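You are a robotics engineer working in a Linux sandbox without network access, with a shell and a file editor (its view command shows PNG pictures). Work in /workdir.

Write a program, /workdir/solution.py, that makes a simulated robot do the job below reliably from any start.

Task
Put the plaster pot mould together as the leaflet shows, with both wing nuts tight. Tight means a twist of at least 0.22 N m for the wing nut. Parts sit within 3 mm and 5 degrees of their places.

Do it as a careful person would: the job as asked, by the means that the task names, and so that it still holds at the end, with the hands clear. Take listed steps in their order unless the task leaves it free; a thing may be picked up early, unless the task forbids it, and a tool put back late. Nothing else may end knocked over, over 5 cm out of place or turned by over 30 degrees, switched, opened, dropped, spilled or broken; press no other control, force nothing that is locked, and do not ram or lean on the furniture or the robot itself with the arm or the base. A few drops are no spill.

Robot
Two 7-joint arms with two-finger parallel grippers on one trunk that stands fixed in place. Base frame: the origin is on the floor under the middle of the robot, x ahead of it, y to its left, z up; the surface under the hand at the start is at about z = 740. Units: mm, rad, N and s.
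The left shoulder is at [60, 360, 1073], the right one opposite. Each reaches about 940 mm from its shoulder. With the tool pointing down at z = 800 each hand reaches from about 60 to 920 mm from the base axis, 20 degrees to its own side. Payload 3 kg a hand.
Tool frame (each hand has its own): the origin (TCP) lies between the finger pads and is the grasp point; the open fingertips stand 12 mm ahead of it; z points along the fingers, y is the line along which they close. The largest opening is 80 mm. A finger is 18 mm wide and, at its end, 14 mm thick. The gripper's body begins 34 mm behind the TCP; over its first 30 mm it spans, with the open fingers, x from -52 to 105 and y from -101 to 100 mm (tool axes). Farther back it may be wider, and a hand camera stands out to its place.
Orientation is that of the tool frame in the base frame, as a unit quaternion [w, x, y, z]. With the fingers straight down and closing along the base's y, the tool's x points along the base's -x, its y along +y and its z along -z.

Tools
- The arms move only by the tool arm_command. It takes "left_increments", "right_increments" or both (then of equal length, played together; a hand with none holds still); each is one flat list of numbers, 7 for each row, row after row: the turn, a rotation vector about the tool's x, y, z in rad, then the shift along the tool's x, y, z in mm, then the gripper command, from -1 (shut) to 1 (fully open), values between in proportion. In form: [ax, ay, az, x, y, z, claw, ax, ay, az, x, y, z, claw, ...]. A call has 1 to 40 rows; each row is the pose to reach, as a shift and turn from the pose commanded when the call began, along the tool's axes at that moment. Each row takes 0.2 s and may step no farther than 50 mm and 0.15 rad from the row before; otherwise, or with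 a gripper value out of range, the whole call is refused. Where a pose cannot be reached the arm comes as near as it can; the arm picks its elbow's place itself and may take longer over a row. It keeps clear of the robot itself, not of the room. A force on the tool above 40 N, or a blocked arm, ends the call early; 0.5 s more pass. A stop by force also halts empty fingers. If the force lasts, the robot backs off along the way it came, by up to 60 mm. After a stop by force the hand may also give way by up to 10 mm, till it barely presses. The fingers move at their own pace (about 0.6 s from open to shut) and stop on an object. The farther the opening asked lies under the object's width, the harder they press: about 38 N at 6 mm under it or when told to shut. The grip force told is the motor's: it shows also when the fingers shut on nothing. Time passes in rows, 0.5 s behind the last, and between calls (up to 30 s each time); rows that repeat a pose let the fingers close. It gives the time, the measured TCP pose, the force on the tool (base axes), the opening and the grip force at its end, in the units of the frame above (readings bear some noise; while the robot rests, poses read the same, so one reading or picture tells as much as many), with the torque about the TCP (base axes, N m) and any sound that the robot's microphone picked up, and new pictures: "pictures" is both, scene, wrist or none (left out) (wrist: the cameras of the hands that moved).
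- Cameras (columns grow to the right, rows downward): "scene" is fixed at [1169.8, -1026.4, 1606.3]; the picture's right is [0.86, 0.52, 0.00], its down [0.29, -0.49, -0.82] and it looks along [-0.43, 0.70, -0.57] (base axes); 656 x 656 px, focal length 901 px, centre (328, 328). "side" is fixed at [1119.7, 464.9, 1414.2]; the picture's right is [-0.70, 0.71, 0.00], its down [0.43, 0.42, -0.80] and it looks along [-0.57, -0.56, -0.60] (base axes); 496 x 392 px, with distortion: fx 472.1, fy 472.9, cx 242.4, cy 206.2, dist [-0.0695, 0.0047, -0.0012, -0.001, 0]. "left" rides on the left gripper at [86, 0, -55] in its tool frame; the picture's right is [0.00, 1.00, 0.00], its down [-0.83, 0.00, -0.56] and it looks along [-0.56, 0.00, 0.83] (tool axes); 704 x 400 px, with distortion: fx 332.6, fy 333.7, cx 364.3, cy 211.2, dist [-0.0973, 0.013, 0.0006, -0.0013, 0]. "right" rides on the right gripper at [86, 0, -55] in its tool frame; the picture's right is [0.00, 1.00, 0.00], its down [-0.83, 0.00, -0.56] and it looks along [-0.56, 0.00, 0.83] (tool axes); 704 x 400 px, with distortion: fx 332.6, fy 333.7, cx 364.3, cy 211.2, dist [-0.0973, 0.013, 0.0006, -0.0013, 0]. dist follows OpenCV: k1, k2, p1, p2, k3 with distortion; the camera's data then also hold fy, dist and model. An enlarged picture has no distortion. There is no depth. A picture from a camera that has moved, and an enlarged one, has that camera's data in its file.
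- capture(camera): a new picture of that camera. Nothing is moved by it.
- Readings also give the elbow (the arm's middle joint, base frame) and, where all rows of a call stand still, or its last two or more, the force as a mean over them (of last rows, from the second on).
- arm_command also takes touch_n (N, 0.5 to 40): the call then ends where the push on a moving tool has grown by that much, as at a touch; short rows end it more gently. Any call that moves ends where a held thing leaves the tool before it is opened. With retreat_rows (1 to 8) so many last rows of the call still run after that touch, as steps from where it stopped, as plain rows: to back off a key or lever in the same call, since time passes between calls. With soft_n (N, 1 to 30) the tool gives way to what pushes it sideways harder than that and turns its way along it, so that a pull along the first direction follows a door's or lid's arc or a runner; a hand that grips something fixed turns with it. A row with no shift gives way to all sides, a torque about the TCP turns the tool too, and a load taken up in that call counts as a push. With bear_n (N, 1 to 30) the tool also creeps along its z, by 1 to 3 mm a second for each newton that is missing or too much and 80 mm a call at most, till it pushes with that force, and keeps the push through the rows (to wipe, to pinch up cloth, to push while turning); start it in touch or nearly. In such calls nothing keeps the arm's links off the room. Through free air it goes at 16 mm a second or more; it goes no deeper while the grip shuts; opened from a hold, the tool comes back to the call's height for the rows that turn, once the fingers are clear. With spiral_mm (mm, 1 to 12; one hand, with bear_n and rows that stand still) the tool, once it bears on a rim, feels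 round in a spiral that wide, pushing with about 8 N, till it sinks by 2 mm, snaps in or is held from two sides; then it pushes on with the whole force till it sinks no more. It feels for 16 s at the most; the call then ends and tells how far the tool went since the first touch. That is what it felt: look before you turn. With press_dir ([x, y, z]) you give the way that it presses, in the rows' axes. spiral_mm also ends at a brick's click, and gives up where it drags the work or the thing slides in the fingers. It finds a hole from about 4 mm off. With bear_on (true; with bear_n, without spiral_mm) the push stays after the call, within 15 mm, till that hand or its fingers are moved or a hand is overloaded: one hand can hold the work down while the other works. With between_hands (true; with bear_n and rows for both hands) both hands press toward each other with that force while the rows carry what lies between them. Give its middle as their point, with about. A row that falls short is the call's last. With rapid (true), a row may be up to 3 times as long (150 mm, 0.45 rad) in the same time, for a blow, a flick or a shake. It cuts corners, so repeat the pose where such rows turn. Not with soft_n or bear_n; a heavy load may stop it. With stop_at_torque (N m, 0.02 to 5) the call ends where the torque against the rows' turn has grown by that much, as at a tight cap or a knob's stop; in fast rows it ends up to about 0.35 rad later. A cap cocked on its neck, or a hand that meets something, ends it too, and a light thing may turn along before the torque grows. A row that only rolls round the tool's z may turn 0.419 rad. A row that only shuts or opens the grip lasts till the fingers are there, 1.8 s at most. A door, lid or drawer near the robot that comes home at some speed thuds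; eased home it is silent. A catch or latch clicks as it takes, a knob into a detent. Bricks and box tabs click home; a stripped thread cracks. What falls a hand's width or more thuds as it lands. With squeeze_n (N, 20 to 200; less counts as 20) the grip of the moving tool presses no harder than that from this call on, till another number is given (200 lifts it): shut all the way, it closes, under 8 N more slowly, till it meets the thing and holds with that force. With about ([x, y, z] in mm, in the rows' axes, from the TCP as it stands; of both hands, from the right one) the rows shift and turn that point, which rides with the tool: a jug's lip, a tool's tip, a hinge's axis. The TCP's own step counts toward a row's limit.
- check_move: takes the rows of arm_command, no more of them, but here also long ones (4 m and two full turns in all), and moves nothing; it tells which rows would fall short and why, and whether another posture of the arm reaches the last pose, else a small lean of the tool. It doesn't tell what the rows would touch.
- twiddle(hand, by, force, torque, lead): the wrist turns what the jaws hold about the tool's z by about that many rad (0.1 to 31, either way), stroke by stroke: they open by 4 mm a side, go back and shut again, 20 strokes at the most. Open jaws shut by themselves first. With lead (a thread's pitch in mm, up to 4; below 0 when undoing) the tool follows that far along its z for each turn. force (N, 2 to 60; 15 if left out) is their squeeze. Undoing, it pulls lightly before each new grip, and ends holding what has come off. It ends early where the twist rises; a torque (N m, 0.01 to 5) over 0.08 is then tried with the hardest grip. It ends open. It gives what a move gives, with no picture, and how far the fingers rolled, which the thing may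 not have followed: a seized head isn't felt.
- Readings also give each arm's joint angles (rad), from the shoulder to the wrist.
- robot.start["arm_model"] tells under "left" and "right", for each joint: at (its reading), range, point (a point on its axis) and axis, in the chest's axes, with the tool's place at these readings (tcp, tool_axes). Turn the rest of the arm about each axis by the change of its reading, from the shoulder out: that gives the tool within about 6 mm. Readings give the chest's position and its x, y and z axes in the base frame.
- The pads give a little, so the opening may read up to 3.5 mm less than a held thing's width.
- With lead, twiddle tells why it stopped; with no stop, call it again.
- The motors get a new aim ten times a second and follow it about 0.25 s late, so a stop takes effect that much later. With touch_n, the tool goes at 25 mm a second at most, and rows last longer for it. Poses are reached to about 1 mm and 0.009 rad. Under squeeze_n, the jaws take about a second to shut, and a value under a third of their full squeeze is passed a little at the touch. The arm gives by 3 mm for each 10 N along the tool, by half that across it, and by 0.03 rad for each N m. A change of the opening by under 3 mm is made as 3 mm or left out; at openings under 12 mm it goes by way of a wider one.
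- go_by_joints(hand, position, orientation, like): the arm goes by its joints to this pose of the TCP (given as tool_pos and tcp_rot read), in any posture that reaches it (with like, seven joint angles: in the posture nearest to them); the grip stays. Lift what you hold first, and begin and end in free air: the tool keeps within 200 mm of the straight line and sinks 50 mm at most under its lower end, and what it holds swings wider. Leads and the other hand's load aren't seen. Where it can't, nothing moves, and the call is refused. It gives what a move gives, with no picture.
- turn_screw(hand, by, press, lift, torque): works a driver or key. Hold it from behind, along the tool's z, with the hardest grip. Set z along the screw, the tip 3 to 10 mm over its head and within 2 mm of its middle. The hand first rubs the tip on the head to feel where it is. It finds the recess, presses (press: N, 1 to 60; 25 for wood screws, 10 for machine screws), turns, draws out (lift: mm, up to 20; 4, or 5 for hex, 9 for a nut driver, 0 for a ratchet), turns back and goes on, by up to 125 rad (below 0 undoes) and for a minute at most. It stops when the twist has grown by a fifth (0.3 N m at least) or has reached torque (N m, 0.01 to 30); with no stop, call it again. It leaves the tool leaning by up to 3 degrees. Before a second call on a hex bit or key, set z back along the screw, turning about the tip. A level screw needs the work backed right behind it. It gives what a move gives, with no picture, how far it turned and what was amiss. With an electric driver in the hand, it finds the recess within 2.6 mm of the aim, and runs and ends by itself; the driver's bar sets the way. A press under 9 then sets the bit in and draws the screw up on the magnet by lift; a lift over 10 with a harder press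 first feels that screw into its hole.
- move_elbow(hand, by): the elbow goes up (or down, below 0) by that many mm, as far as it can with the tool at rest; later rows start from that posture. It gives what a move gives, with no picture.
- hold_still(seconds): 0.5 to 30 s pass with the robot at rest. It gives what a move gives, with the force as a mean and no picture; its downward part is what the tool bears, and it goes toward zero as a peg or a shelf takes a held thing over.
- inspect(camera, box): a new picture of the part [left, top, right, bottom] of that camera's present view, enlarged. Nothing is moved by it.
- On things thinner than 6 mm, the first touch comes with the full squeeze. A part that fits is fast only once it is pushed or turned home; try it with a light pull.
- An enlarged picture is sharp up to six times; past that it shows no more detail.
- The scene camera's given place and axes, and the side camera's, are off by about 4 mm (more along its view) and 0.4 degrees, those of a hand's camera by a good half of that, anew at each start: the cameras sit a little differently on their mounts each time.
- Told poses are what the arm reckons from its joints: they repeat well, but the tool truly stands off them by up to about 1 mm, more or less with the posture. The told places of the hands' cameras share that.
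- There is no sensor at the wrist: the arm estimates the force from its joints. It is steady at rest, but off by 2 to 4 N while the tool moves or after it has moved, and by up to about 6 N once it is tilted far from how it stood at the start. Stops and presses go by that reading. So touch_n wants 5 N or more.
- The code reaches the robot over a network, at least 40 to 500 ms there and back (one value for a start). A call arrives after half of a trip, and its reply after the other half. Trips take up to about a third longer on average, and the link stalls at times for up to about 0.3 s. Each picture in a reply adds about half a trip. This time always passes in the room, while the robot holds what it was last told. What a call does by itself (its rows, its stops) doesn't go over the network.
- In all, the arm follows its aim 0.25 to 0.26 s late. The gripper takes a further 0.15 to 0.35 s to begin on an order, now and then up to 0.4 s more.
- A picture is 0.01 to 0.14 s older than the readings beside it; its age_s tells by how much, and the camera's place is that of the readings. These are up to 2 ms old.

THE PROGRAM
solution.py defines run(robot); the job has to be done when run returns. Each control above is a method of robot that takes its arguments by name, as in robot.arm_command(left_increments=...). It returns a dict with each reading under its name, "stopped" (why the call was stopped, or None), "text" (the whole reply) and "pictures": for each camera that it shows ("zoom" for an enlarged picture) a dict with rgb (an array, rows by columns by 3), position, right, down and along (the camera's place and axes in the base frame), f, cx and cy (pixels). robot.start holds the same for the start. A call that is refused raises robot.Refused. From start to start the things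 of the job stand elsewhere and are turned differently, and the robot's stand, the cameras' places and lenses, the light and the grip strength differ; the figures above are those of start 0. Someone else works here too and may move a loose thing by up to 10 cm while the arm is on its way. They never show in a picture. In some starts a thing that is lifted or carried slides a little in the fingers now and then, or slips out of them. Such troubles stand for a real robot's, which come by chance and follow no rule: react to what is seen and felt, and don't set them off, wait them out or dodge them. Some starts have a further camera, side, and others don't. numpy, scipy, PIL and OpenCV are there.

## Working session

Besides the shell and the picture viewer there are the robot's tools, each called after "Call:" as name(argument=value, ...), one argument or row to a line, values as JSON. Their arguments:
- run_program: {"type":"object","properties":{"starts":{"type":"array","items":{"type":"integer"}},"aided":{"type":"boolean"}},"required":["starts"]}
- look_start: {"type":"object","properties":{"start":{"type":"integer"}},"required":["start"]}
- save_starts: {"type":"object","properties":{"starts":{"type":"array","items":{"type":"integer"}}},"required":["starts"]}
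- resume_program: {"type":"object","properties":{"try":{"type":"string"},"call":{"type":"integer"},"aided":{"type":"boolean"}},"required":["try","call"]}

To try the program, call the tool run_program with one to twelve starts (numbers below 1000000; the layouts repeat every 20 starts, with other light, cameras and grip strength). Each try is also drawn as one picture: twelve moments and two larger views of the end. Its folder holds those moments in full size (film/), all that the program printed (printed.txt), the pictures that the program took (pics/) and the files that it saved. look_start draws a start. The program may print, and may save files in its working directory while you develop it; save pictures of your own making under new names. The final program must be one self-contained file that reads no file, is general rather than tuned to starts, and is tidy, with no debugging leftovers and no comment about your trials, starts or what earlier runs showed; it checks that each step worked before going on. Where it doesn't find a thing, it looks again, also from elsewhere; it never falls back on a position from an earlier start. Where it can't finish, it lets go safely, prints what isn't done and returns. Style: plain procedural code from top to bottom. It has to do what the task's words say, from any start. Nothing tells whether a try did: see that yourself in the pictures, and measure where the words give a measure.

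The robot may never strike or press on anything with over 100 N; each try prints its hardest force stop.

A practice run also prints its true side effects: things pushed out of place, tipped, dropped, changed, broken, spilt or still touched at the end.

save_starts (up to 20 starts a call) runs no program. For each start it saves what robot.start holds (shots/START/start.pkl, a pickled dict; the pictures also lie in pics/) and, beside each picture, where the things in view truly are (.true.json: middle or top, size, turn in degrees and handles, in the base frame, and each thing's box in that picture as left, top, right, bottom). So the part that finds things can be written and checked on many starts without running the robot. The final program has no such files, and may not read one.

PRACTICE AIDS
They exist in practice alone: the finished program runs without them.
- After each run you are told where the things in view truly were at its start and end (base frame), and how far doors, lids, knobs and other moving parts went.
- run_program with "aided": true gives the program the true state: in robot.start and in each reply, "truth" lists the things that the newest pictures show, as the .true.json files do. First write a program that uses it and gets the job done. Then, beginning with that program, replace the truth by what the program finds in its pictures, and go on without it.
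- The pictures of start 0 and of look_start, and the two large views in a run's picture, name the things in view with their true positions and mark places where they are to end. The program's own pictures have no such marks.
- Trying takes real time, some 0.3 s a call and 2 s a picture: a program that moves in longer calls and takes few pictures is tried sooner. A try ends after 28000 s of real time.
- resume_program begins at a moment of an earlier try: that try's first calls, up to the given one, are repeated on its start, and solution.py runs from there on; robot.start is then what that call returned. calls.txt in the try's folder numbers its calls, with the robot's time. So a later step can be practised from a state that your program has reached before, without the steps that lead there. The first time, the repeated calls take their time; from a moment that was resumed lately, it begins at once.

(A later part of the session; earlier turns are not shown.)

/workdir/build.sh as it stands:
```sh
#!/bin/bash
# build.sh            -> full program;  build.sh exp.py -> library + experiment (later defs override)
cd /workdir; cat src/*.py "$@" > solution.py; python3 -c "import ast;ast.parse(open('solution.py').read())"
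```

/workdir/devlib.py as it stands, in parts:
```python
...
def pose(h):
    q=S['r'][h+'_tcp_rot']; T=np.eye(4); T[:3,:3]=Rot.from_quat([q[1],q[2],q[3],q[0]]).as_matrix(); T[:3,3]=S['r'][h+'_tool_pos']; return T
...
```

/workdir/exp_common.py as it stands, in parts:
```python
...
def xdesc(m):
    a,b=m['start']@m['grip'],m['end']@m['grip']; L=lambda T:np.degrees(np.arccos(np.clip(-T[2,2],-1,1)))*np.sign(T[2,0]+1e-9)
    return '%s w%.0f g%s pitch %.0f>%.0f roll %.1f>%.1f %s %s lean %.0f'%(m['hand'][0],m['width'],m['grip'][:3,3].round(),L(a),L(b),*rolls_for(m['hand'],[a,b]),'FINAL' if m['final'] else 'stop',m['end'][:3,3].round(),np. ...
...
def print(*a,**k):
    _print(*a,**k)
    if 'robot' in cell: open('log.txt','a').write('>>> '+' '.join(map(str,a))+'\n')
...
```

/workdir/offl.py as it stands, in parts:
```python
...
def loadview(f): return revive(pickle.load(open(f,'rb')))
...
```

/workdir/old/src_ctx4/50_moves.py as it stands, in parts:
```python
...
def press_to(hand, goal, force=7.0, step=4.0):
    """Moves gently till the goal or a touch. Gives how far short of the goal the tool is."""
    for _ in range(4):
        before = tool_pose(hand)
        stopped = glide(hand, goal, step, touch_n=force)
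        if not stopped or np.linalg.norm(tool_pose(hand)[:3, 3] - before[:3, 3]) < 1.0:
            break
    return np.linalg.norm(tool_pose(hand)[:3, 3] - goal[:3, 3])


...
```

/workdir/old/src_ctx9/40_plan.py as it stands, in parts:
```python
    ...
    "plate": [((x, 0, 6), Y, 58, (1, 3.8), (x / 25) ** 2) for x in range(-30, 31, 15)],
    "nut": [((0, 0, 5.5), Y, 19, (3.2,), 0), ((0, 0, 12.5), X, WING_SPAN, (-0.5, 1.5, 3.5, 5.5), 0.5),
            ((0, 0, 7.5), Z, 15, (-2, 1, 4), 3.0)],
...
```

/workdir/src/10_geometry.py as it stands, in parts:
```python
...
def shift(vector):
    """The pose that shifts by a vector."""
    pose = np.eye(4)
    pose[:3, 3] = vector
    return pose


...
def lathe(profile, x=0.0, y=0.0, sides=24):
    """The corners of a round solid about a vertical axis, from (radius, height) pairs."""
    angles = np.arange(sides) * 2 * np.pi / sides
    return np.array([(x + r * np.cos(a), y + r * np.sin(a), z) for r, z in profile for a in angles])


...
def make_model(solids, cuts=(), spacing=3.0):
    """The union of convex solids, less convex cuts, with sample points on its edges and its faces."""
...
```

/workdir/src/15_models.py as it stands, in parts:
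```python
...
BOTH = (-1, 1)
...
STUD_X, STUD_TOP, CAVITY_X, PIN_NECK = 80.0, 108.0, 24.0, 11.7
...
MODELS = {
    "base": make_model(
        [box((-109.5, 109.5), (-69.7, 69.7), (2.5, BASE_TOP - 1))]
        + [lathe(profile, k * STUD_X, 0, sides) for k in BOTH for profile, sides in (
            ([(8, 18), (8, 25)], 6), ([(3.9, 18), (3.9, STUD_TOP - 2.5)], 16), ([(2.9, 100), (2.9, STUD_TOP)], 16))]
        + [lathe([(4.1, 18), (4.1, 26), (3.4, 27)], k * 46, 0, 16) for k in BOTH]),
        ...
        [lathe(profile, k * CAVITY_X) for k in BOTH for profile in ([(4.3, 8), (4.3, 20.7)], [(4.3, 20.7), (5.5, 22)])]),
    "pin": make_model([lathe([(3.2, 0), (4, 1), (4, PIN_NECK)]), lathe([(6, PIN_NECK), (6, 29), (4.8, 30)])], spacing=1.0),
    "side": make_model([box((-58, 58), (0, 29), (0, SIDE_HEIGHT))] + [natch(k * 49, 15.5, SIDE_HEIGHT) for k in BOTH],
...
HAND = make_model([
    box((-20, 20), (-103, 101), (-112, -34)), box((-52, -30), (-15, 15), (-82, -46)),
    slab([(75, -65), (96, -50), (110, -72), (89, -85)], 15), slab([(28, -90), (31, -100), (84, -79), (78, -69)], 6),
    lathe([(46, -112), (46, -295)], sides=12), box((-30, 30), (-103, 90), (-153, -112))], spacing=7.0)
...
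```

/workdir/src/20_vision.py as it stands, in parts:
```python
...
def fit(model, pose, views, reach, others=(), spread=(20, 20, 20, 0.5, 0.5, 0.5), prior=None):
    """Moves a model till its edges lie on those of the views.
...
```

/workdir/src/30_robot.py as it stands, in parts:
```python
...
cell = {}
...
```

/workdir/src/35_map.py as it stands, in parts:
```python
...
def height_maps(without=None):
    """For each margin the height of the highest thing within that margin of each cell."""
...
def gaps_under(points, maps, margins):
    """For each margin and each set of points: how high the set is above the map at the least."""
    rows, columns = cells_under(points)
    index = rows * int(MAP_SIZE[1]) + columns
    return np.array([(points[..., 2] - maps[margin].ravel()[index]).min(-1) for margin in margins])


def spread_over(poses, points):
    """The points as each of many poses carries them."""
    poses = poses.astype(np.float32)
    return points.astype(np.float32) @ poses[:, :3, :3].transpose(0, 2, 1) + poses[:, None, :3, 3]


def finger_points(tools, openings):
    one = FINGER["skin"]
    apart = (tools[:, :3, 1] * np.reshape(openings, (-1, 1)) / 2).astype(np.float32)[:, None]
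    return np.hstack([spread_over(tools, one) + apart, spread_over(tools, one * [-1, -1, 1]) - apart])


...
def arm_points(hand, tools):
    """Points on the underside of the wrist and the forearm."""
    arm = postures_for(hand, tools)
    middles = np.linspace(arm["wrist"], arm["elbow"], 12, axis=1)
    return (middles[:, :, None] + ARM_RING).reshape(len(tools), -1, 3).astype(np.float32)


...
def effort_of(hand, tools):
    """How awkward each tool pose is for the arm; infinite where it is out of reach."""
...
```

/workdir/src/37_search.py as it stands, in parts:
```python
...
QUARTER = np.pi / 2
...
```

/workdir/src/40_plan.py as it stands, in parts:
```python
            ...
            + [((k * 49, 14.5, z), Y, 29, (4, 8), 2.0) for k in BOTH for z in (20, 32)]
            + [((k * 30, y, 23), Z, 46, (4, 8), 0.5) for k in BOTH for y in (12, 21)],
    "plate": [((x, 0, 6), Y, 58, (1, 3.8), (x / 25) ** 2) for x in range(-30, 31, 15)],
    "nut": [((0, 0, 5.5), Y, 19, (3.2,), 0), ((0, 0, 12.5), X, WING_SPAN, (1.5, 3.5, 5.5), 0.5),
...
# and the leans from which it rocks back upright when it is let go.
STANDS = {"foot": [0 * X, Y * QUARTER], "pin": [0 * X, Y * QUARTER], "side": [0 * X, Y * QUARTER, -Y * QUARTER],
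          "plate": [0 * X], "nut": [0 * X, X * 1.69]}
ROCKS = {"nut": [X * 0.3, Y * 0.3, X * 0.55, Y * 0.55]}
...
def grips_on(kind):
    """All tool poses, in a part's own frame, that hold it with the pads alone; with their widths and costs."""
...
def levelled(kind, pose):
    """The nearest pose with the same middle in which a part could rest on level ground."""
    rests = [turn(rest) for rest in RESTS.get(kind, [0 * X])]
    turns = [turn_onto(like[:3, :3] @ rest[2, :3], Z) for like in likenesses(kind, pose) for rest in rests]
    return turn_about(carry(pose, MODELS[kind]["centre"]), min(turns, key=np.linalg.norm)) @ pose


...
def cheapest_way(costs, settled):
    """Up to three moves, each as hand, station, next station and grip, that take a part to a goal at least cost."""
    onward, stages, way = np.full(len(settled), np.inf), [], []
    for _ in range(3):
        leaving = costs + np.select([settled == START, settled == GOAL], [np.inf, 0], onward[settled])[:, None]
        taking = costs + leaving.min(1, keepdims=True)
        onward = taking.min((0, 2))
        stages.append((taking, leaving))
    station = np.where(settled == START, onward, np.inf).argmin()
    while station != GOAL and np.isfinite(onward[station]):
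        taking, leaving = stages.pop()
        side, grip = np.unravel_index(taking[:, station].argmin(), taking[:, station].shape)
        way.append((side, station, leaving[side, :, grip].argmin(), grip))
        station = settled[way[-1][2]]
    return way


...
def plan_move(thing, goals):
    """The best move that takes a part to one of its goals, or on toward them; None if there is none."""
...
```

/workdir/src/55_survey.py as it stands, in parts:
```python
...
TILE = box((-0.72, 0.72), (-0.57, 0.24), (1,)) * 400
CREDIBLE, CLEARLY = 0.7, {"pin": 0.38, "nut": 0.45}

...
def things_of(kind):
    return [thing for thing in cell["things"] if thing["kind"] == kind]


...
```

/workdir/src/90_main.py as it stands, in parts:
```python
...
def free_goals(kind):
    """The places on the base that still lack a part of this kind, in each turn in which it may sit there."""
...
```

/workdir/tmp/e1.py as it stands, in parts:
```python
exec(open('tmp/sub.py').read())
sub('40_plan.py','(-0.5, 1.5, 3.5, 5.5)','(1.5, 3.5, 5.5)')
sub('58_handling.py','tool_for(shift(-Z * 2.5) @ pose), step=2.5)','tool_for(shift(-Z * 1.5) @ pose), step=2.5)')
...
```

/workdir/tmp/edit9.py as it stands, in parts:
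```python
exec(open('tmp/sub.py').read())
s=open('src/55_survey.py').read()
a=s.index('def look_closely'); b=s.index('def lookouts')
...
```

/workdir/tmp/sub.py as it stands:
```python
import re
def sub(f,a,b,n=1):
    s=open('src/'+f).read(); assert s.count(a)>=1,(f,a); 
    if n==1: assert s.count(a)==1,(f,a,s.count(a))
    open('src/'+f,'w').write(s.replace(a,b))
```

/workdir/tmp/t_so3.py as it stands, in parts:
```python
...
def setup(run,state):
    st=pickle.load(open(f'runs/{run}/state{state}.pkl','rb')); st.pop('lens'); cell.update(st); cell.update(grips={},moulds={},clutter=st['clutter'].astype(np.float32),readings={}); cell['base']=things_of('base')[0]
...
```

View /workdir/tmp/m.png

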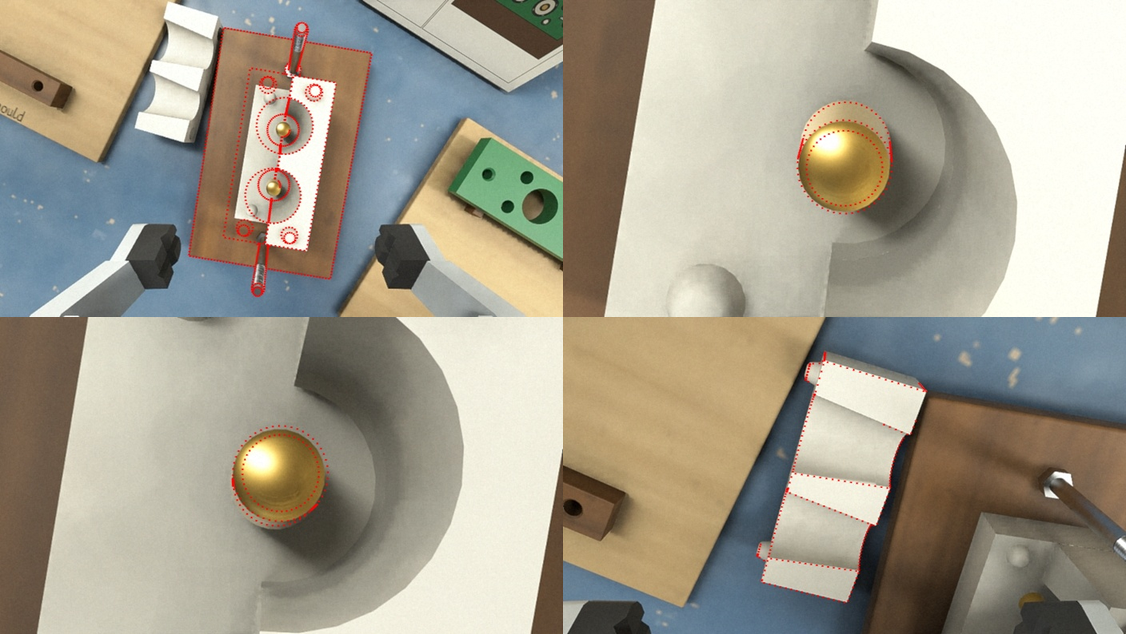

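```bash
cd /workdir; cat offl.py; cat > tmp/t_pin.py <<'EOF'
exec(open('/workdir/offl.py').read())
V={'A':[(6, PIN_NECK), (6, 29), (4.8, 30)],'B':[(6,PIN_NECK),(6,29.5)],'C':[(6,PIN_NECK),(6,28.6),(4,29.5),(1,30)],'D':[(6,PIN_NECK),(6,28),(4,29.2),(1,30)],'E':[(6,PIN_NECK),(6,27),(4.6,28.6),(2.5,29.7),(.5,30)],'F':[(6,PIN_NECK),(6,28.2),(5.5,29),(4.4,29.6),(1,30)],'G':[(6,PIN_NECK),(6,29),(3,29.7),(.5,30)]}
M={k:make_model([lathe([(3.2, 0), (4, 1), (4, PIN_NECK)]), lathe(p)], spacing=1.0) for k,p in V.items()}
import re
def go(files,tag):
    res={k:[] for k in M}
    for f in files:
        v=loadview(f); pose=v['pose']
        oth=[(MODELS['foot'],pose@shift([24,0,-10.3]))] if tag!='free' else []
        for k,m in M.items(): res[k].append(fit(m,pose,[v],1.5,oth,(1,1,1,.02,.02,.02))[1])
    print(tag,len(files)); 
    for k in M: print('  ',k,'mean %.3f min %.2f p10 %.2f'%(np.mean(res[k]),np.min(res[k]),np.percentile(res[k],10)))
go(['runs/035_start3/n203_0_pin.pkl','runs/035_start3/n204_0_pin.pkl'],'above')
free=[];seated=[]
for lg in glob.glob('runs/031_*/log.txt'):
    L=open(lg).read().split('\n'); d=lg[:-7]
    for i,l in enumerate(L):
        m=re.match(r'(\d+) t\d+ close pin .* shown ([\d.]+)',l)
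        if m and float(m[2])>.38: free+=glob.glob(d+'n%03d_*pin.pkl'%int(m[1]))
        m=re.match(r'(\d+) t\d+ sits pin',l)
        if m: seated+=glob.glob(d+'n%03d_*pin.pkl'%(int(m[1])-2))
go(free,'free'); go(seated,'seated')
EOF
OMP_NUM_THREADS=1 python3 tmp/t_pin.py
```

```text
"""offline helpers: load library, build things from truth"""
import glob,json,pickle,time,sys
src=''.join(open(f).read() for f in sorted(glob.glob('/workdir/src/*.py')))
exec(src); exec(open('/workdir/exp_common.py').read())
def load_truth(n):
    out={}
    for f in glob.glob(f'/workdir/shots/{n}/pics/*.true.json'):
        t=json.load(open(f)); t=t if isinstance(t,list) else t.get('things',t)
        for x in t: out[(x['name'],tuple(x['centre']))]=x
    return list(out.values())
def revive(p):
    v={**p,**{k:x for k,x in make_view({'rgb':p['rgb'],'f':0,'cx':0,'cy':0},None).items() if k in('smooth','tint')}}; v['blinds']=[(FINGER,b) for b in p['blinds']]; return v
def loadview(f): return revive(pickle.load(open(f,'rb')))
def load_survey(n):
    d=pickle.load(open(f'/workdir/surveys/{n}.pkl','rb')); cell['mount']=d['mount']
    return [revive(p) for p in d['views']],d['truth'],d['fixed']
above 2
   A mean 0.413 min 0.39 p10 0.39
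   B mean 0.490 min 0.47 p10 0.47
   C mean 0.638 min 0.64 p10 0.64
   D mean 0.702 min 0.70 p10 0.70
   E mean 0.786 min 0.77 p10 0.77
   F mean 0.455 min 0.40 p10 0.41
   G mean 0.582 min 0.58 p10 0.58
free 30
   A mean 0.575 min 0.47 p10 0.49
   B mean 0.586 min 0.48 p10 0.51
   C mean 0.617 min 0.49 p10 0.54
   D mean 0.576 min 0.47 p10 0.52
   E mean 0.553 min 0.45 p10 0.51
   F mean 0.560 min 0.47 p10 0.50
   G mean 0.621 min 0.49 p10 0.54
seated 24
   A mean 0.590 min 0.44 p10 0.54
   B mean 0.703 min 0.60 p10 0.66
   C mean 0.735 min 0.66 p10 0.70
   D mean 0.681 min 0.62 p10 0.62
   E mean 0.642 min 0.58 p10 0.60
   F mean 0.631 min 0.50 p10 0.58
   G mean 0.723 min 0.63 p10 0.68
```

```bash
cd /workdir; cat > tmp/e2.py <<'EOF'
exec(open('tmp/sub.py').read())
sub('15_models.py','lathe([(6, PIN_NECK), (6, 29), (4.8, 30)])], spacing=1.0),','lathe([(6, PIN_NECK), (6, 28.6), (4, 29.5), (1, 30)])],\n                      spacing=1.0),')
sub('55_survey.py','{"pin": 0.38,','{"pin": 0.42,')
sub('40_plan.py','''for k in BOTH for y in (12, 21)],''','''for k in BOTH for y in (12, 21)]
            + [((0, y, 23), Z, 46, (4,), 4.0) for y in (3.5, 25.5)],''')
sub('40_plan.py','''STANDS = {"foot": [0 * X, Y * QUARTER], "pin": [0 * X, Y * QUARTER], "side": [0 * X, Y * QUARTER, -Y * QUARTER],
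          "plate": [0 * X], "nut": [0 * X, X * 1.69]}''','''STANDS = {"foot": [0 * X, Y * QUARTER, X * QUARTER], "pin": [0 * X, Y * QUARTER], "plate": [0 * X], "nut": [0 * X, X * 1.69],
          "side": [0 * X, Y * QUARTER, -Y * QUARTER, X * QUARTER, -X * QUARTER]}''')
sub('40_plan.py','Up to three moves','Up to four moves')
sub('40_plan.py','''    for _ in range(3):
        leaving''','''    for _ in range(4):
        leaving''')
EOF
python3 tmp/e2.py; cat > tmp/t_pl.py <<'EOF'
exec(open('/workdir/tmp/t_so3.py').read().split('def shake')[0])
import os
setup('035_start3','220'); os.chdir('/workdir/tmp')
def within_reach(h,t): return True
side=[s for s in things_of('side') if 'place' not in s][0]
for i in range(5):
    t=time.time(); m=plan_move(side,[cell['base']['pose']@p for p in free_goals('side')])
    print(m and xdesc(m),'%.1fs'%(time.time()-t), len(grips_on('side')[0]))
    if not m or m['final']: break
    side['pose']=m['end']
EOF
OMP_NUM_THREADS=1 python3 tmp/t_pl.py
```

```text
None 1.4s 1106
```

```bash
cd /workdir; cat >> tmp/t_pl.py <<'EOF'
maps=height_maps(side); G,W,C=grips_on('side'); T=levelled('side',side['pose'])@G
e=effort_of('left',T); ok=np.isfinite(e)&(W==46)&(T[:,2,2]<-.99)
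for i in np.flatnonzero(ok):
    f=np.hstack([finger_points(T[[i]], W[[i]] + 2 * gap) for gap in (0.5, 4.5)]); body = np.hstack([spread_over(T[[i]], HAND["skin"]), arm_points('left', T[[i]])])
    print(G[i][:3,3].round(),T[i][:3,3].round(1),'%.1f'%e[i],gaps_under(f,maps,(1,2,4)).ravel(),gaps_under(body,maps,(4,7,12)).ravel())
print(side['pose'],cell['base']['pose'])
EOF
OMP_NUM_THREADS=1 python3 tmp/t_pl.py
```

```text
None 1.5s 1106
[-31.   4.  23.] [632.  139.6 765.4] 0.8 [-5.41 -5.41 -5.41] [  1.94   1.09 -29.98]
[-31.   8.  23.] [632.5 139.7 761.4] 0.8 [-9.37 -9.38 -9.38] [ -1.89  -2.84 -33.95]
[-31.   4.  23.] [632.  139.6 765.4] 0.8 [-5.41 -5.41 -5.41] [  1.9  -28.38 -29.98]
[-31.   8.  23.] [632.5 139.7 761.4] 0.8 [-9.37 -9.38 -9.38] [ -2.52 -32.34 -33.95]
[-30.   4.  23.] [633.1 139.8 765.5] 0.9 [-4.57 -4.57 -4.57] [  0.89 -27.04 -27.05]
[-30.   8.  23.] [633.1 139.8 761.5] 0.9 [-8.57 -8.57 -8.57] [ -3.11 -31.04 -31.05]
[-30.   4.  23.] [633.1 139.8 765.5] 0.8 [-4.57 -4.57 -4.57] [ -8.96 -27.04 -27.05]
[-30.   8.  23.] [633.1 139.8 761.5] 0.8 [-8.57 -8.57 -8.57] [-12.96 -31.04 -31.05]
[-29.   4.  23.] [634.1 140.1 765.4] 1.1 [-5.42 -5.42 -5.42] [-30.02 -30.02 -30.03]
[-29.   8.  23.] [633.6 140.  761.4] 1.1 [-9.39 -9.39 -9.39] [-33.99 -33.99 -33.99]
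[-29.   4.  23.] [634.1 140.1 765.4] 0.8 [-5.42 -5.42 -5.42] [-30.02 -30.02 -30.1 ]
[-29.   8.  23.] [633.6 140.  761.4] 0.8 [-9.39 -9.39 -9.39] [-33.99 -33.99 -33.99]
[-31.  13.  23.] [632.  139.6 756.4] 0.8 [-14.41 -14.41 -14.41] [ -7.06  -7.91 -38.98]
[-31.  17.  23.] [632.5 139.7 752.4] 0.8 [-18.37 -18.38 -18.38] [-10.89 -11.84 -42.95]
[-31.  13.  23.] [632.  139.6 756.4] 0.8 [-14.41 -14.41 -14.41] [ -7.1  -37.38 -38.98]
[-31.  17.  23.] [632.5 139.7 752.4] 0.8 [-18.37 -18.38 -18.38] [-11.52 -41.34 -42.95]
[-30.  13.  23.] [633.1 139.8 756.5] 0.9 [-13.57 -13.57 -13.57] [ -8.11 -36.04 -36.05]
[-30.  17.  23.] [633.1 139.8 752.5] 0.9 [-17.57 -17.57 -17.57] [-12.11 -40.04 -40.05]
[-30.  13.  23.] [633.1 139.8 756.5] 0.8 [-13.57 -13.57 -13.57] [-17.96 -36.04 -36.05]
[-30.  17.  23.] [633.1 139.8 752.5] 0.8 [-17.57 -17.57 -17.57] [-21.96 -40.04 -40.05]
[-29.  13.  23.] [634.1 140.1 756.4] 1.1 [-14.42 -14.42 -14.42] [-39.02 -39.02 -39.03]
[-29.  17.  23.] [633.6 140.  752.4] 1.1 [-18.39 -18.39 -18.39] [-42.99 -42.99 -42.99]
[-29.  13.  23.] [634.1 140.1 756.4] 0.8 [-14.42 -14.42 -14.42] [-39.02 -39.02 -39.1 ]
[-29.  17.  23.] [633.6 140.  752.4] 0.8 [-18.39 -18.39 -18.39] [-42.99 -42.99 -42.99]
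[29.  4. 23.] [690.3 153.7 765.4] 0.9 [-5.46 -5.46 -5.46] [-46.84 -47.64 -47.65]
[29.  8. 23.] [690.9 153.8 761.4] 0.9 [-9.43 -9.43 -9.43] [-50.81 -51.61 -52.41]
[29.  4. 23.] [690.3 153.7 765.4] 0.9 [-5.46 -5.46 -5.46] [-46.84 -47.64 -48.44]
[29.  8. 23.] [690.9 153.8 761.4] 0.9 [-9.43 -9.43 -9.43] [-50.81 -51.6  -52.41]
[30.  4. 23.] [691.4 153.9 765.5] 1.0 [-4.62 -4.62 -4.62] [-47.09 -47.09 -47.09]
[30.  8. 23.] [691.4 153.9 761.5] 1.0 [-8.62 -8.62 -8.62] [-51.09 -51.09 -51.09]
[30.  4. 23.] [691.4 153.9 765.5] 0.8 [-4.62 -4.62 -4.62] [-47.09 -47.09 -47.09]
[30.  8. 23.] [691.4 153.9 761.5] 0.8 [-8.62 -8.62 -8.62] [-51.09 -51.09 -51.09]
[31.  4. 23.] [692.4 154.2 765.4] 1.2 [-5.47 -5.47 -5.47] [-47.37 -48.05 -48.21]
[31.  8. 23.] [691.9 154.1 761.4] 1.2 [-9.44 -9.44 -9.44] [-52.01 -52.02 -52.17]
[31.  4. 23.] [692.4 154.2 765.4] 0.9 [-5.47 -5.47 -5.47] [-47.37 -48.21 -48.21]
[31.  8. 23.] [691.9 154.1 761.4] 0.9 [-9.44 -9.44 -9.44] [-51.33 -52.17 -52.17]
[29. 13. 23.] [690.3 153.7 756.4] 0.9 [-14.46 -14.46 -14.46] [-55.84 -56.64 -56.65]
[29. 17. 23.] [690.9 153.8 752.4] 0.9 [-18.43 -18.43 -18.43] [-59.81 -60.61 -61.41]
[29. 13. 23.] [690.3 153.7 756.4] 0.9 [-14.46 -14.46 -14.46] [-55.84 -56.64 -57.44]
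[29. 17. 23.] [690.9 153.8 752.4] 0.9 [-18.43 -18.43 -18.43] [-59.81 -60.6  -61.41]
[30. 13. 23.] [691.4 153.9 756.5] 1.0 [-13.62 -13.62 -13.62] [-56.09 -56.09 -56.09]
[30. 17. 23.] [691.4 153.9 752.5] 1.0 [-17.62 -17.62 -17.62] [-60.09 -60.09 -60.09]
[30. 13. 23.] [691.4 153.9 756.5] 0.8 [-13.62 -13.62 -13.62] [-56.09 -56.09 -56.09]
[30. 17. 23.] [691.4 153.9 752.5] 0.8 [-17.62 -17.62 -17.62] [-60.09 -60.09 -60.09]
[31. 13. 23.] [692.4 154.2 756.4] 1.2 [-14.47 -14.47 -14.47] [-56.37 -57.05 -57.21]
[31. 17. 23.] [691.9 154.1 752.4] 1.2 [-18.44 -18.44 -18.44] [-61.01 -61.02 -61.17]
[31. 13. 23.] [692.4 154.2 756.4] 0.9 [-14.47 -14.47 -14.47] [-56.37 -57.21 -57.21]
[31. 17. 23.] [691.9 154.1 752.4] 0.9 [-18.44 -18.44 -18.44] [-60.33 -61.17 -61.17]
[-1. -5. 23.] [661.2 146.6 773.9] 0.9 [3.07 3.07 3.06] [-18.31 -19.11 -20.11]
[-1. -5. 23.] [661.2 146.6 773.9] 0.8 [3.07 3.07 3.06] [-19.11 -19.11 -22.59]
[-0. -5. 23.] [662.2 146.9 774. ] 1.0 [3.91 3.91 3.9 ] [-18.56 -18.56 -38.58]
[-0. -5. 23.] [662.2 146.9 774. ] 0.8 [3.91 3.91 3.9 ] [-18.56 -18.56 -38.58]
[ 1. -5. 23.] [663.3 147.1 773.9] 1.2 [3.06 3.05 3.05] [-41.55 -41.56 -41.56]
[ 1. -5. 23.] [663.3 147.1 773.9] 0.9 [3.06 3.05 3.05] [-39.05 -41.56 -41.56]
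[-1. 17. 23.] [661.2 146.6 751.9] 0.9 [-18.93 -18.93 -18.94] [-40.31 -41.11 -42.11]
[-1. 17. 23.] [661.2 146.6 751.9] 0.8 [-18.93 -18.93 -18.94] [-41.11 -41.11 -44.59]
[-0. 17. 23.] [662.2 146.9 752. ] 1.0 [-18.09 -18.09 -18.1 ] [-40.56 -40.56 -60.58]
[-0. 17. 23.] [662.2 146.9 752. ] 0.8 [-18.09 -18.09 -18.1 ] [-40.56 -40.56 -60.58]
[ 1. 17. 23.] [663.3 147.1 751.9] 1.2 [-18.94 -18.95 -18.95] [-63.55 -63.56 -63.56]
[ 1. 17. 23.] [663.3 147.1 751.9] 0.9 [-18.94 -18.95 -18.95] [-61.05 -63.56 -63.56]
[[  0.97  -0.    -0.23 667.66]
 [  0.23  -0.     0.97 124.55]
 [ -0.    -1.    -0.   769.17]
 [  0.     0.     0.     1.  ]] [[ -0.94   0.35   0.   642.54]
 [ -0.35  -0.94  -0.    29.72]
 [ -0.    -0.     1.   738.46]
 [  0.     0.     0.     1.  ]]
```

```bash
cd /workdir; cp old/src_ctx9/40_plan.py src/40_plan.py; sed -i 's/(-0.5, 1.5, 3.5, 5.5)/(1.5, 3.5, 5.5)/' src/40_plan.py; ./build.sh exp_common.py
```

```text
(no output)
```

Call:
run_program(
  starts=[28,30,38,39,36,34,27,25],
  aided=true,
)

```text
start 28: the program ran to its end; ended at 1006 s after 523 calls; force stops 0; side effects: none; picture: runs/036_start28/film.png
truly, at the start (base frame, mm): mould base middle [741.0, 43.0, 794.0], turned -161.0 degrees; plaster foot piece middle [748.0, 308.0, 763.0], turned -88.0 degrees; drain pin middle [640.0, 236.0, 764.0], turned -131.0 degrees; plaster side piece middle [828.0, 311.0, 775.0], turned 92.0 degrees; drain pin middle [627.0, 336.0, 755.0], turned 165.0 degrees; plaster side piece middle [706.0, -145.0, 775.0], turned 86.0 degrees; pouring plate middle [823.0, -215.0, 767.0], turned -94.0 degrees; wing nut middle [648.0, -133.0, 760.0], turned -17.0 degrees; wing nut middle [654.0, -301.0, 760.0], turned -111.0 degrees; ware board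 middle [749.0, -210.0, 750.0], turned -94.0 degrees; ware board middle [753.0, 308.0, 752.0], turned -88.0 degrees; tea towel middle [733.0, -504.0, 758.0], its own corners [[726.0, -490.0, 741.0], [680.0, -596.0, 745.0], [689.0, -589.0, 754.0], [842.0, -428.0, 741.0]], 30% lying open
truly, at the end (base frame, mm): mould base middle [696.0, 36.0, 794.0], turned 174.0 degrees; plaster foot piece middle [696.0, 36.0, 774.0], turned -7.0 degrees; drain pin middle [720.0, 34.0, 785.0], turned -152.0 degrees; plaster side piece middle [694.0, 22.0, 808.0], turned 174.0 degrees; drain pin middle [672.0, 39.0, 785.0], turned -172.0 degrees; plaster side piece middle [697.0, 51.0, 808.0], turned -6.0 degrees; pouring plate middle [696.0, 37.0, 834.0], turned 173.0 degrees; wing nut middle [616.0, 45.0, 851.0], turned 174.0 degrees; wing nut middle [775.0, 27.0, 851.0], turned -53.0 degrees; pink mailer left inner wall middle [510.0, -693.0, 741.0], turned to 0.0 degrees (shut 90.0, open 0.0); pink mailer left wall top middle [510.0, -728.0, 741.0], turned to 0.0 degrees (shut 90.0, open 0.0); tea towel middle [733.0, -504.0, 758.0], its own corners [[726.0, -490.0, 741.0], [680.0, -596.0, 745.0], [689.0, -589.0, 754.0], [842.0, -428.0, 741.0]], 30% lying open; pink mailer left outer wall middle [510.0, -764.0, 741.0], turned to -0.0 degrees (shut 90.0, open 0.0); pink mailer left front ear middle [425.0, -776.0, 741.0], turned to -0.0 degrees (shut 90.0, open 0.0)
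truly, parts that move: pink mailer left inner wall turns from 90 (shut) to 0 (open) degrees: 0 at the start, 0 to 0 on the way, 0 at the end; pink mailer left outer wall turns from 90 (shut) to 0 (open) degrees: -0 at the start, -0 to -0 on the way, -0 at the end; pink mailer left wall top turns from 90 (shut) to 0 (open) degrees: 0 at the start, 0 to 0 on the way, 0 at the end; pink mailer left front ear turns from 90 (shut) to 0 (open) degrees: -0 at the start, -0 to -0 on the way, -0 at the end
The mould is put together and both wing nuts are tight.

start 30: the program ran to its end; ended at 1180 s after 589 calls; force stops 0; side effects: none; picture: runs/036_start30/film.png
truly, at the start (base frame, mm): mould base middle [707.0, 32.0, 794.0], turned -5.0 degrees; plaster foot piece middle [835.0, 356.0, 761.0], turned -101.0 degrees; drain pin middle [735.0, 396.0, 755.0], turned 166.0 degrees; plaster side piece middle [796.0, 187.0, 775.0], turned -82.0 degrees; drain pin middle [690.0, 373.0, 764.0], turned -51.0 degrees; plaster side piece middle [701.0, -224.0, 775.0], turned -88.0 degrees; pouring plate middle [781.0, -222.0, 767.0], turned -88.0 degrees; wing nut middle [624.0, -217.0, 760.0], turned 4.0 degrees; wing nut middle [665.0, -307.0, 760.0], turned 98.0 degrees; ware board middle [703.0, 291.0, 752.0], turned -93.0 degrees; ware board middle [706.0, -224.0, 750.0], turned -88.0 degrees; tea towel middle [683.0, -504.0, 758.0], its own corners [[676.0, -491.0, 741.0], [630.0, -596.0, 745.0], [639.0, -589.0, 754.0], [791.0, -428.0, 741.0]], 30% lying open
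truly, at the end (base frame, mm): mould base middle [681.0, 28.0, 794.0], turned -59.0 degrees; plaster foot piece middle [681.0, 28.0, 774.0], turned -59.0 degrees; drain pin middle [694.0, 7.0, 785.0], turned 87.0 degrees; plaster side piece middle [694.0, 35.0, 808.0], turned -59.0 degrees; drain pin middle [669.0, 49.0, 785.0], turned -25.0 degrees; plaster side piece middle [669.0, 20.0, 808.0], turned 121.0 degrees; pouring plate middle [682.0, 28.0, 834.0], turned 120.0 degrees; wing nut middle [640.0, 97.0, 851.0], turned 152.0 degrees; wing nut middle [722.0, -41.0, 851.0], turned 86.0 degrees; tea towel middle [683.0, -504.0, 758.0], its own corners [[676.0, -491.0, 741.0], [630.0, -596.0, 745.0], [639.0, -589.0, 754.0], [791.0, -428.0, 741.0]], 30% lying open; pink mailer left inner wall middle [460.0, -693.0, 741.0], turned to 0.0 degrees (shut 90.0, open 0.0); pink mailer left wall top middle [460.0, -728.0, 741.0], turned to 0.0 degrees (shut 90.0, open 0.0); pink mailer left outer wall middle [460.0, -764.0, 741.0], turned to -0.0 degrees (shut 90.0, open 0.0)
truly, parts that move: pink mailer left inner wall turns from 90 (shut) to 0 (open) degrees: 0 at the start, 0 to 0 on the way, 0 at the end; pink mailer left wall top turns from 90 (shut) to 0 (open) degrees: 0 at the start, 0 to 0 on the way, 0 at the end; pink mailer left outer wall turns from 90 (shut) to 0 (open) degrees: -0 at the start, -0 to -0 on the way, -0 at the end; pink mailer left back ear turns from 90 (shut) to 0 (open) degrees: 0 at the start, 0 to 0 on the way, 0 at the end
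Trying again: the nut is no longer where it was.
Trying again: the mould is no longer where it was.
The mould is put together and both wing nuts are tight.

start 38: the program ran to its end; ended at 1021 s after 519 calls; force stops 0; side effects: none; picture: runs/036_start38/film.png
truly, at the start (base frame, mm): mould base middle [709.0, -14.0, 794.0], turned -166.0 degrees; plaster foot piece middle [695.0, -250.0, 763.0], turned 90.0 degrees; drain pin middle [616.0, -349.0, 764.0], turned 74.0 degrees; plaster side piece middle [615.0, -250.0, 775.0], turned -90.0 degrees; drain pin middle [576.0, -224.0, 764.0], turned -116.0 degrees; plaster side piece middle [695.0, 260.0, 775.0], turned 90.0 degrees; pouring plate middle [615.0, 260.0, 767.0], turned 90.0 degrees; wing nut middle [801.0, 233.0, 760.0], turned 123.0 degrees; wing nut middle [727.0, 362.0, 760.0], turned 101.0 degrees; leaflet middle [436.0, 82.0, 873.0], turned 90.0 degrees; ware board middle [690.0, 260.0, 750.0], turned 90.0 degrees; ware board middle [690.0, -250.0, 752.0], turned 90.0 degrees; tea towel middle [717.0, 554.0, 758.0], its own corners [[724.0, 540.0, 741.0], [770.0, 646.0, 745.0], [762.0, 639.0, 754.0], [609.0, 478.0, 741.0]], 30% lying open
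truly, at the end (base frame, mm): mould base middle [671.0, -29.0, 794.0], turned 164.0 degrees; plaster foot piece middle [671.0, -29.0, 774.0], turned -16.0 degrees; drain pin middle [648.0, -22.0, 785.0], turned 38.0 degrees; plaster side piece middle [667.0, -43.0, 808.0], turned 164.0 degrees; drain pin middle [695.0, -36.0, 785.0], turned -1.0 degrees; plaster side piece middle [676.0, -15.0, 808.0], turned -16.0 degrees; pouring plate middle [672.0, -28.0, 834.0], turned -16.0 degrees; wing nut middle [748.0, -51.0, 851.0], turned 135.0 degrees; wing nut middle [594.0, -7.0, 851.0], turned -121.0 degrees; tea towel middle [717.0, 554.0, 758.0], its own corners [[724.0, 540.0, 741.0], [770.0, 646.0, 745.0], [762.0, 639.0, 754.0], [609.0, 478.0, 741.0]], 30% lying open
truly, parts that move: pink mailer left inner wall turns from 90 (shut) to 0 (open) degrees: 0 at the start, 0 to 0 on the way, 0 at the end
Trying again: the pin slipped out of the fingers.
The mould is put together and both wing nuts are tight.

start 39: the program ran to its end; ended at 834 s after 497 calls; force stops 0; side effects: none; picture: runs/036_start39/film.png
truly, at the start (base frame, mm): mould base middle [693.0, 3.0, 794.0], turned 147.0 degrees; plaster foot piece middle [656.0, 363.0, 761.0], turned 170.0 degrees; drain pin middle [678.0, 229.0, 764.0], turned -49.0 degrees; plaster side piece middle [825.0, 274.0, 775.0], turned -146.0 degrees; drain pin middle [738.0, 264.0, 764.0], turned -78.0 degrees; plaster side piece middle [705.0, -260.0, 775.0], turned -90.0 degrees; pouring plate middle [785.0, -260.0, 767.0], turned -90.0 degrees; wing nut middle [618.0, -364.0, 760.0], turned 3.0 degrees; wing nut middle [649.0, -263.0, 760.0], turned 26.0 degrees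; ware board middle [710.0, 250.0, 752.0], turned -90.0 degrees; ware board middle [710.0, -260.0, 750.0], turned -90.0 degrees; tea towel middle [683.0, -554.0, 758.0], its own corners [[676.0, -540.0, 741.0], [630.0, -646.0, 745.0], [639.0, -639.0, 754.0], [792.0, -478.0, 741.0]], 30% lying open
truly, at the end (base frame, mm): mould base middle [686.0, -6.0, 794.0], turned 138.0 degrees; plaster foot piece middle [686.0, -6.0, 774.0], turned 138.0 degrees; drain pin middle [668.0, 9.0, 785.0], turned -50.0 degrees; plaster side piece middle [677.0, -17.0, 808.0], turned 138.0 degrees; drain pin middle [704.0, -22.0, 785.0], turned -142.0 degrees; plaster side piece middle [696.0, 5.0, 808.0], turned -42.0 degrees; pouring plate middle [687.0, -6.0, 834.0], turned -42.0 degrees; wing nut middle [746.0, -59.0, 851.0], turned 112.0 degrees; wing nut middle [627.0, 48.0, 851.0], turned -161.0 degrees; tea towel middle [683.0, -554.0, 758.0], its own corners [[676.0, -540.0, 741.0], [630.0, -646.0, 745.0], [639.0, -639.0, 754.0], [792.0, -478.0, 741.0]], 30% lying open; pink mailer left inner wall middle [460.0, -743.0, 741.0], turned to 0.0 degrees (shut 90.0, open 0.0); pink mailer left wall top middle [460.0, -778.0, 741.0], turned to 0.0 degrees (shut 90.0, open 0.0)
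truly, parts that move: pink mailer left inner wall turns from 90 (shut) to 0 (open) degrees: 0 at the start, 0 to 0 on the way, 0 at the end; pink mailer left wall top turns from 90 (shut) to 0 (open) degrees: 0 at the start, 0 to 0 on the way, 0 at the end
The mould is put together and both wing nuts are tight.

start 36: the program ran to its end; ended at 1119 s after 597 calls; force stops 0; side effects: none; picture: runs/036_start36/film.png
truly, at the start (base frame, mm): mould base middle [691.0, 52.0, 794.0], turned -30.0 degrees; plaster foot piece middle [705.0, 300.0, 763.0], turned -90.0 degrees; drain pin middle [602.0, 285.0, 764.0], turned -4.0 degrees; plaster side piece middle [785.0, 300.0, 775.0], turned 90.0 degrees; drain pin middle [740.0, 410.0, 755.0], turned -95.0 degrees; plaster side piece middle [666.0, -268.0, 775.0], turned -166.0 degrees; pouring plate middle [785.0, -210.0, 767.0], turned -90.0 degrees; wing nut middle [531.0, -192.0, 751.0], turned -102.0 degrees; wing nut middle [635.0, -140.0, 760.0], turned 0.0 degrees; ware board middle [710.0, -210.0, 750.0], turned -90.0 degrees; ware board middle [710.0, 300.0, 752.0], turned -90.0 degrees; tea towel middle [683.0, -504.0, 758.0], its own corners [[676.0, -490.0, 741.0], [630.0, -596.0, 745.0], [639.0, -589.0, 754.0], [792.0, -428.0, 741.0]], 30% lying open
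truly, at the end (base frame, mm): mould base middle [684.0, 60.0, 794.0], turned -33.0 degrees; plaster foot piece middle [684.0, 60.0, 774.0], turned -33.0 degrees; drain pin middle [704.0, 47.0, 785.0], turned -54.0 degrees; plaster side piece middle [693.0, 72.0, 808.0], turned -33.0 degrees; drain pin middle [664.0, 73.0, 785.0], turned -19.0 degrees; plaster side piece middle [676.0, 48.0, 808.0], turned 146.0 degrees; pouring plate middle [684.0, 60.0, 834.0], turned -34.0 degrees; wing nut middle [617.0, 104.0, 851.0], turned 26.0 degrees; wing nut middle [751.0, 16.0, 851.0], turned 96.0 degrees; tea towel middle [683.0, -504.0, 758.0], its own corners [[676.0, -490.0, 741.0], [630.0, -596.0, 745.0], [639.0, -589.0, 754.0], [792.0, -428.0, 741.0]], 30% lying open; pink mailer left inner wall middle [460.0, -693.0, 741.0], turned to 0.0 degrees (shut 90.0, open 0.0); pink mailer left wall top middle [460.0, -728.0, 741.0], turned to 0.0 degrees (shut 90.0, open 0.0); pink mailer left outer wall middle [460.0, -764.0, 741.0], turned to -0.0 degrees (shut 90.0, open 0.0)
truly, parts that move: pink mailer left inner wall turns from 90 (shut) to 0 (open) degrees: 0 at the start, 0 to 0 on the way, 0 at the end; pink mailer left wall top turns from 90 (shut) to 0 (open) degrees: 0 at the start, 0 to 0 on the way, 0 at the end; pink mailer left outer wall turns from 90 (shut) to 0 (open) degrees: -0 at the start, -0 to -0 on the way, -0 at the end
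Trying again: the nut slipped out of the fingers.
Trying again: the nut slipped out of the fingers.
Trying again: a wing nut isn't to be seen on its stud.
The mould is put together and both wing nuts are tight.

start 34: the program ran to its end; ended at 1016 s after 523 calls; force stops 0; side effects: none; picture: runs/036_start34/film.png
truly, at the start (base frame, mm): mould base middle [647.0, -11.0, 794.0], turned 5.0 degrees; plaster foot piece middle [646.0, 308.0, 763.0], turned -90.0 degrees; drain pin middle [766.0, 238.0, 764.0], turned 178.0 degrees; plaster side piece middle [726.0, 308.0, 775.0], turned 90.0 degrees; drain pin middle [592.0, 395.0, 764.0], turned -21.0 degrees; plaster side piece middle [651.0, -226.0, 775.0], turned -86.0 degrees; pouring plate middle [731.0, -220.0, 767.0], turned -86.0 degrees; wing nut middle [597.0, -246.0, 760.0], turned 73.0 degrees; wing nut middle [514.0, -262.0, 748.0], turned 102.0 degrees; ware board middle [656.0, -226.0, 750.0], turned -86.0 degrees; ware board middle [651.0, 308.0, 752.0], turned -90.0 degrees; tea towel middle [633.0, -504.0, 758.0], its own corners [[626.0, -490.0, 741.0], [580.0, -596.0, 745.0], [589.0, -589.0, 754.0], [742.0, -428.0, 741.0]], 30% lying open
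truly, at the end (base frame, mm): mould base middle [647.0, -4.0, 794.0], turned -5.0 degrees; plaster foot piece middle [646.0, -4.0, 774.0], turned -5.0 degrees; drain pin middle [622.0, -2.0, 785.0], turned 164.0 degrees; plaster side piece middle [645.0, -18.0, 808.0], turned 175.0 degrees; drain pin middle [670.0, -6.0, 785.0], turned -76.0 degrees; plaster side piece middle [647.0, 11.0, 808.0], turned -5.0 degrees; pouring plate middle [646.0, -3.0, 834.0], turned 175.0 degrees; wing nut middle [567.0, 3.0, 851.0], turned 177.0 degrees; wing nut middle [726.0, -10.0, 851.0], turned -76.0 degrees; tea towel middle [633.0, -504.0, 758.0], its own corners [[626.0, -490.0, 741.0], [580.0, -596.0, 745.0], [589.0, -589.0, 754.0], [742.0, -428.0, 741.0]], 30% lying open; pink mailer left inner wall middle [410.0, -693.0, 741.0], turned to 0.0 degrees (shut 90.0, open 0.0); pink mailer left wall top middle [410.0, -728.0, 741.0], turned to 0.0 degrees (shut 90.0, open 0.0); ware board middle [651.0, 308.0, 752.0], turned -90.0 degrees; pink mailer left outer wall middle [410.0, -764.0, 741.0], turned to -0.0 degrees (shut 90.0, open 0.0); pink mailer left back ear middle [495.0, -776.0, 741.0], turned to 0.0 degrees (shut 90.0, open 0.0)
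truly, parts that move: pink mailer left inner wall turns from 90 (shut) to 0 (open) degrees: 0 at the start, 0 to 0 on the way, 0 at the end; pink mailer left back ear turns from 90 (shut) to 0 (open) degrees: 0 at the start, 0 to 0 on the way, 0 at the end; pink mailer left wall top turns from 90 (shut) to 0 (open) degrees: 0 at the start, 0 to 0 on the way, 0 at the end; pink mailer left outer wall turns from 90 (shut) to 0 (open) degrees: -0 at the start, -0 to -0 on the way, -0 at the end
The mould is put together and both wing nuts are tight.

start 27: the program ran to its end; ended at 1397 s after 638 calls; force stops 0; side effects: none; picture: runs/036_start27/film.png
truly, at the start (base frame, mm): mould base middle [668.0, 85.0, 794.0], turned -21.0 degrees; plaster foot piece middle [705.0, 356.0, 763.0], turned -87.0 degrees; drain pin middle [622.0, 413.0, 764.0], turned -29.0 degrees; plaster side piece middle [785.0, 360.0, 775.0], turned 93.0 degrees; drain pin middle [791.0, 457.0, 764.0], turned -145.0 degrees; plaster side piece middle [679.0, -115.0, 775.0], turned -46.0 degrees; pouring plate middle [785.0, -160.0, 767.0], turned -90.0 degrees; wing nut middle [638.0, -268.0, 760.0], turned 136.0 degrees; wing nut middle [559.0, -150.0, 747.0], turned 71.0 degrees; ware board middle [710.0, -160.0, 750.0], turned -90.0 degrees; ware board middle [710.0, 356.0, 752.0], turned -87.0 degrees
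truly, at the end (base frame, mm): mould base middle [664.0, 91.0, 794.0], turned -60.0 degrees; plaster foot piece middle [664.0, 91.0, 774.0], turned -60.0 degrees; drain pin middle [653.0, 117.0, 792.0], turned 16.0 degrees; plaster side piece middle [651.0, 84.0, 808.0], turned 121.0 degrees; drain pin middle [676.0, 71.0, 785.0], turned 131.0 degrees; plaster side piece middle [676.0, 99.0, 808.0], turned -59.0 degrees; pouring plate middle [664.0, 91.0, 834.0], turned -60.0 degrees; wing nut middle [623.0, 160.0, 851.0], turned 142.0 degrees; wing nut middle [704.0, 22.0, 851.0], turned -55.0 degrees; pink mailer left inner wall middle [460.0, -643.0, 741.0], turned to 0.0 degrees (shut 90.0, open 0.0); pink mailer left wall top middle [460.0, -678.0, 741.0], turned to 0.0 degrees (shut 90.0, open 0.0); tea towel middle [683.0, -454.0, 758.0], its own corners [[676.0, -440.0, 741.0], [630.0, -546.0, 745.0], [639.0, -539.0, 754.0], [792.0, -378.0, 741.0]], 30% lying open; pink mailer left outer wall middle [460.0, -714.0, 741.0], turned to -0.0 degrees (shut 90.0, open 0.0); pink mailer left back ear middle [545.0, -726.0, 741.0], turned to 0.0 degrees (shut 90.0, open 0.0); pink mailer left front ear middle [375.0, -726.0, 741.0], turned to -0.0 degrees (shut 90.0, open 0.0); ware board middle [710.0, 356.0, 752.0], turned -87.0 degrees
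truly, parts that move: pink mailer left inner wall turns from 90 (shut) to 0 (open) degrees: 0 at the start, 0 to 0 on the way, 0 at the end; pink mailer left wall top turns from 90 (shut) to 0 (open) degrees: 0 at the start, 0 to 0 on the way, 0 at the end; pink mailer left outer wall turns from 90 (shut) to 0 (open) degrees: -0 at the start, -0 to -0 on the way, -0 at the end; pink mailer left back ear turns from 90 (shut) to 0 (open) degrees: 0 at the start, 0 to 0 on the way, 0 at the end; pink mailer left lid wing turns from 90 (shut) to 0 (open) degrees: 0 at the start, 0 to 0 on the way, 0 at the end; pink mailer left front ear turns from 90 (shut) to 0 (open) degrees: -0 at the start, -0 to -0 on the way, -0 at the end
A pin has left its place.
Not done: putting on a pin.

start 25: the program ran to its end; ended at 906 s after 550 calls; force stops 0; side effects: none; picture: runs/036_start25/film.png
truly, at the start (base frame, mm): mould base middle [650.0, 60.0, 794.0], turned -37.0 degrees; plaster foot piece middle [655.0, 300.0, 763.0], turned -90.0 degrees; drain pin middle [541.0, 337.0, 764.0], turned -172.0 degrees; plaster side piece middle [757.0, 290.0, 775.0], turned -100.0 degrees; drain pin middle [608.0, 390.0, 764.0], turned 59.0 degrees; plaster side piece middle [553.0, -300.0, 775.0], turned -117.0 degrees; pouring plate middle [734.0, -202.0, 767.0], turned -91.0 degrees; wing nut middle [653.0, -188.0, 760.0], turned -105.0 degrees; wing nut middle [708.0, -345.0, 751.0], turned 145.0 degrees; ware board middle [660.0, 300.0, 752.0], turned -90.0 degrees; ware board middle [659.0, -201.0, 750.0], turned -91.0 degrees; tea towel middle [633.0, -504.0, 758.0], its own corners [[626.0, -490.0, 741.0], [580.0, -596.0, 745.0], [589.0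, -589.0, 754.0], [742.0, -428.0, 741.0]], 30% lying open
truly, at the end (base frame, mm): mould base middle [640.0, 50.0, 794.0], turned -48.0 degrees; plaster foot piece middle [640.0, 50.0, 774.0], turned -47.0 degrees; drain pin middle [624.0, 67.0, 785.0], turned -6.0 degrees; plaster side piece middle [630.0, 40.0, 808.0], turned 132.0 degrees; drain pin middle [657.0, 32.0, 785.0], turned 32.0 degrees; plaster side piece middle [651.0, 60.0, 808.0], turned -48.0 degrees; pouring plate middle [640.0, 50.0, 834.0], turned -48.0 degrees; wing nut middle [586.0, 109.0, 851.0], turned 20.0 degrees; wing nut middle [694.0, -9.0, 851.0], turned 124.0 degrees; tea towel middle [633.0, -504.0, 758.0], its own corners [[626.0, -490.0, 741.0], [580.0, -596.0, 745.0], [589.0, -589.0, 754.0], [742.0, -428.0, 741.0]], 30% lying open; pink mailer left inner wall middle [410.0, -693.0, 741.0], turned to 0.0 degrees (shut 90.0, open 0.0); pink mailer left wall top middle [410.0, -728.0, 741.0], turned to 0.0 degrees (shut 90.0, open 0.0); ware board middle [660.0, 300.0, 752.0], turned -90.0 degrees; pink mailer left outer wall middle [410.0, -764.0, 741.0], turned to -0.0 degrees (shut 90.0, open 0.0); pink mailer left back ear middle [495.0, -776.0, 741.0], turned to 0.0 degrees (shut 90.0, open 0.0)
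truly, parts that move: pink mailer left inner wall turns from 90 (shut) to 0 (open) degrees: 0 at the start, 0 to 0 on the way, 0 at the end; pink mailer left wall top turns from 90 (shut) to 0 (open) degrees: 0 at the start, 0 to 0 on the way, 0 at the end; pink mailer left outer wall turns from 90 (shut) to 0 (open) degrees: -0 at the start, -0 to -0 on the way, -0 at the end; pink mailer left back ear turns from 90 (shut) to 0 (open) degrees: 0 at the start, 0 to 0 on the way, 0 at the end
The mould is put together and both wing nuts are tight.
```

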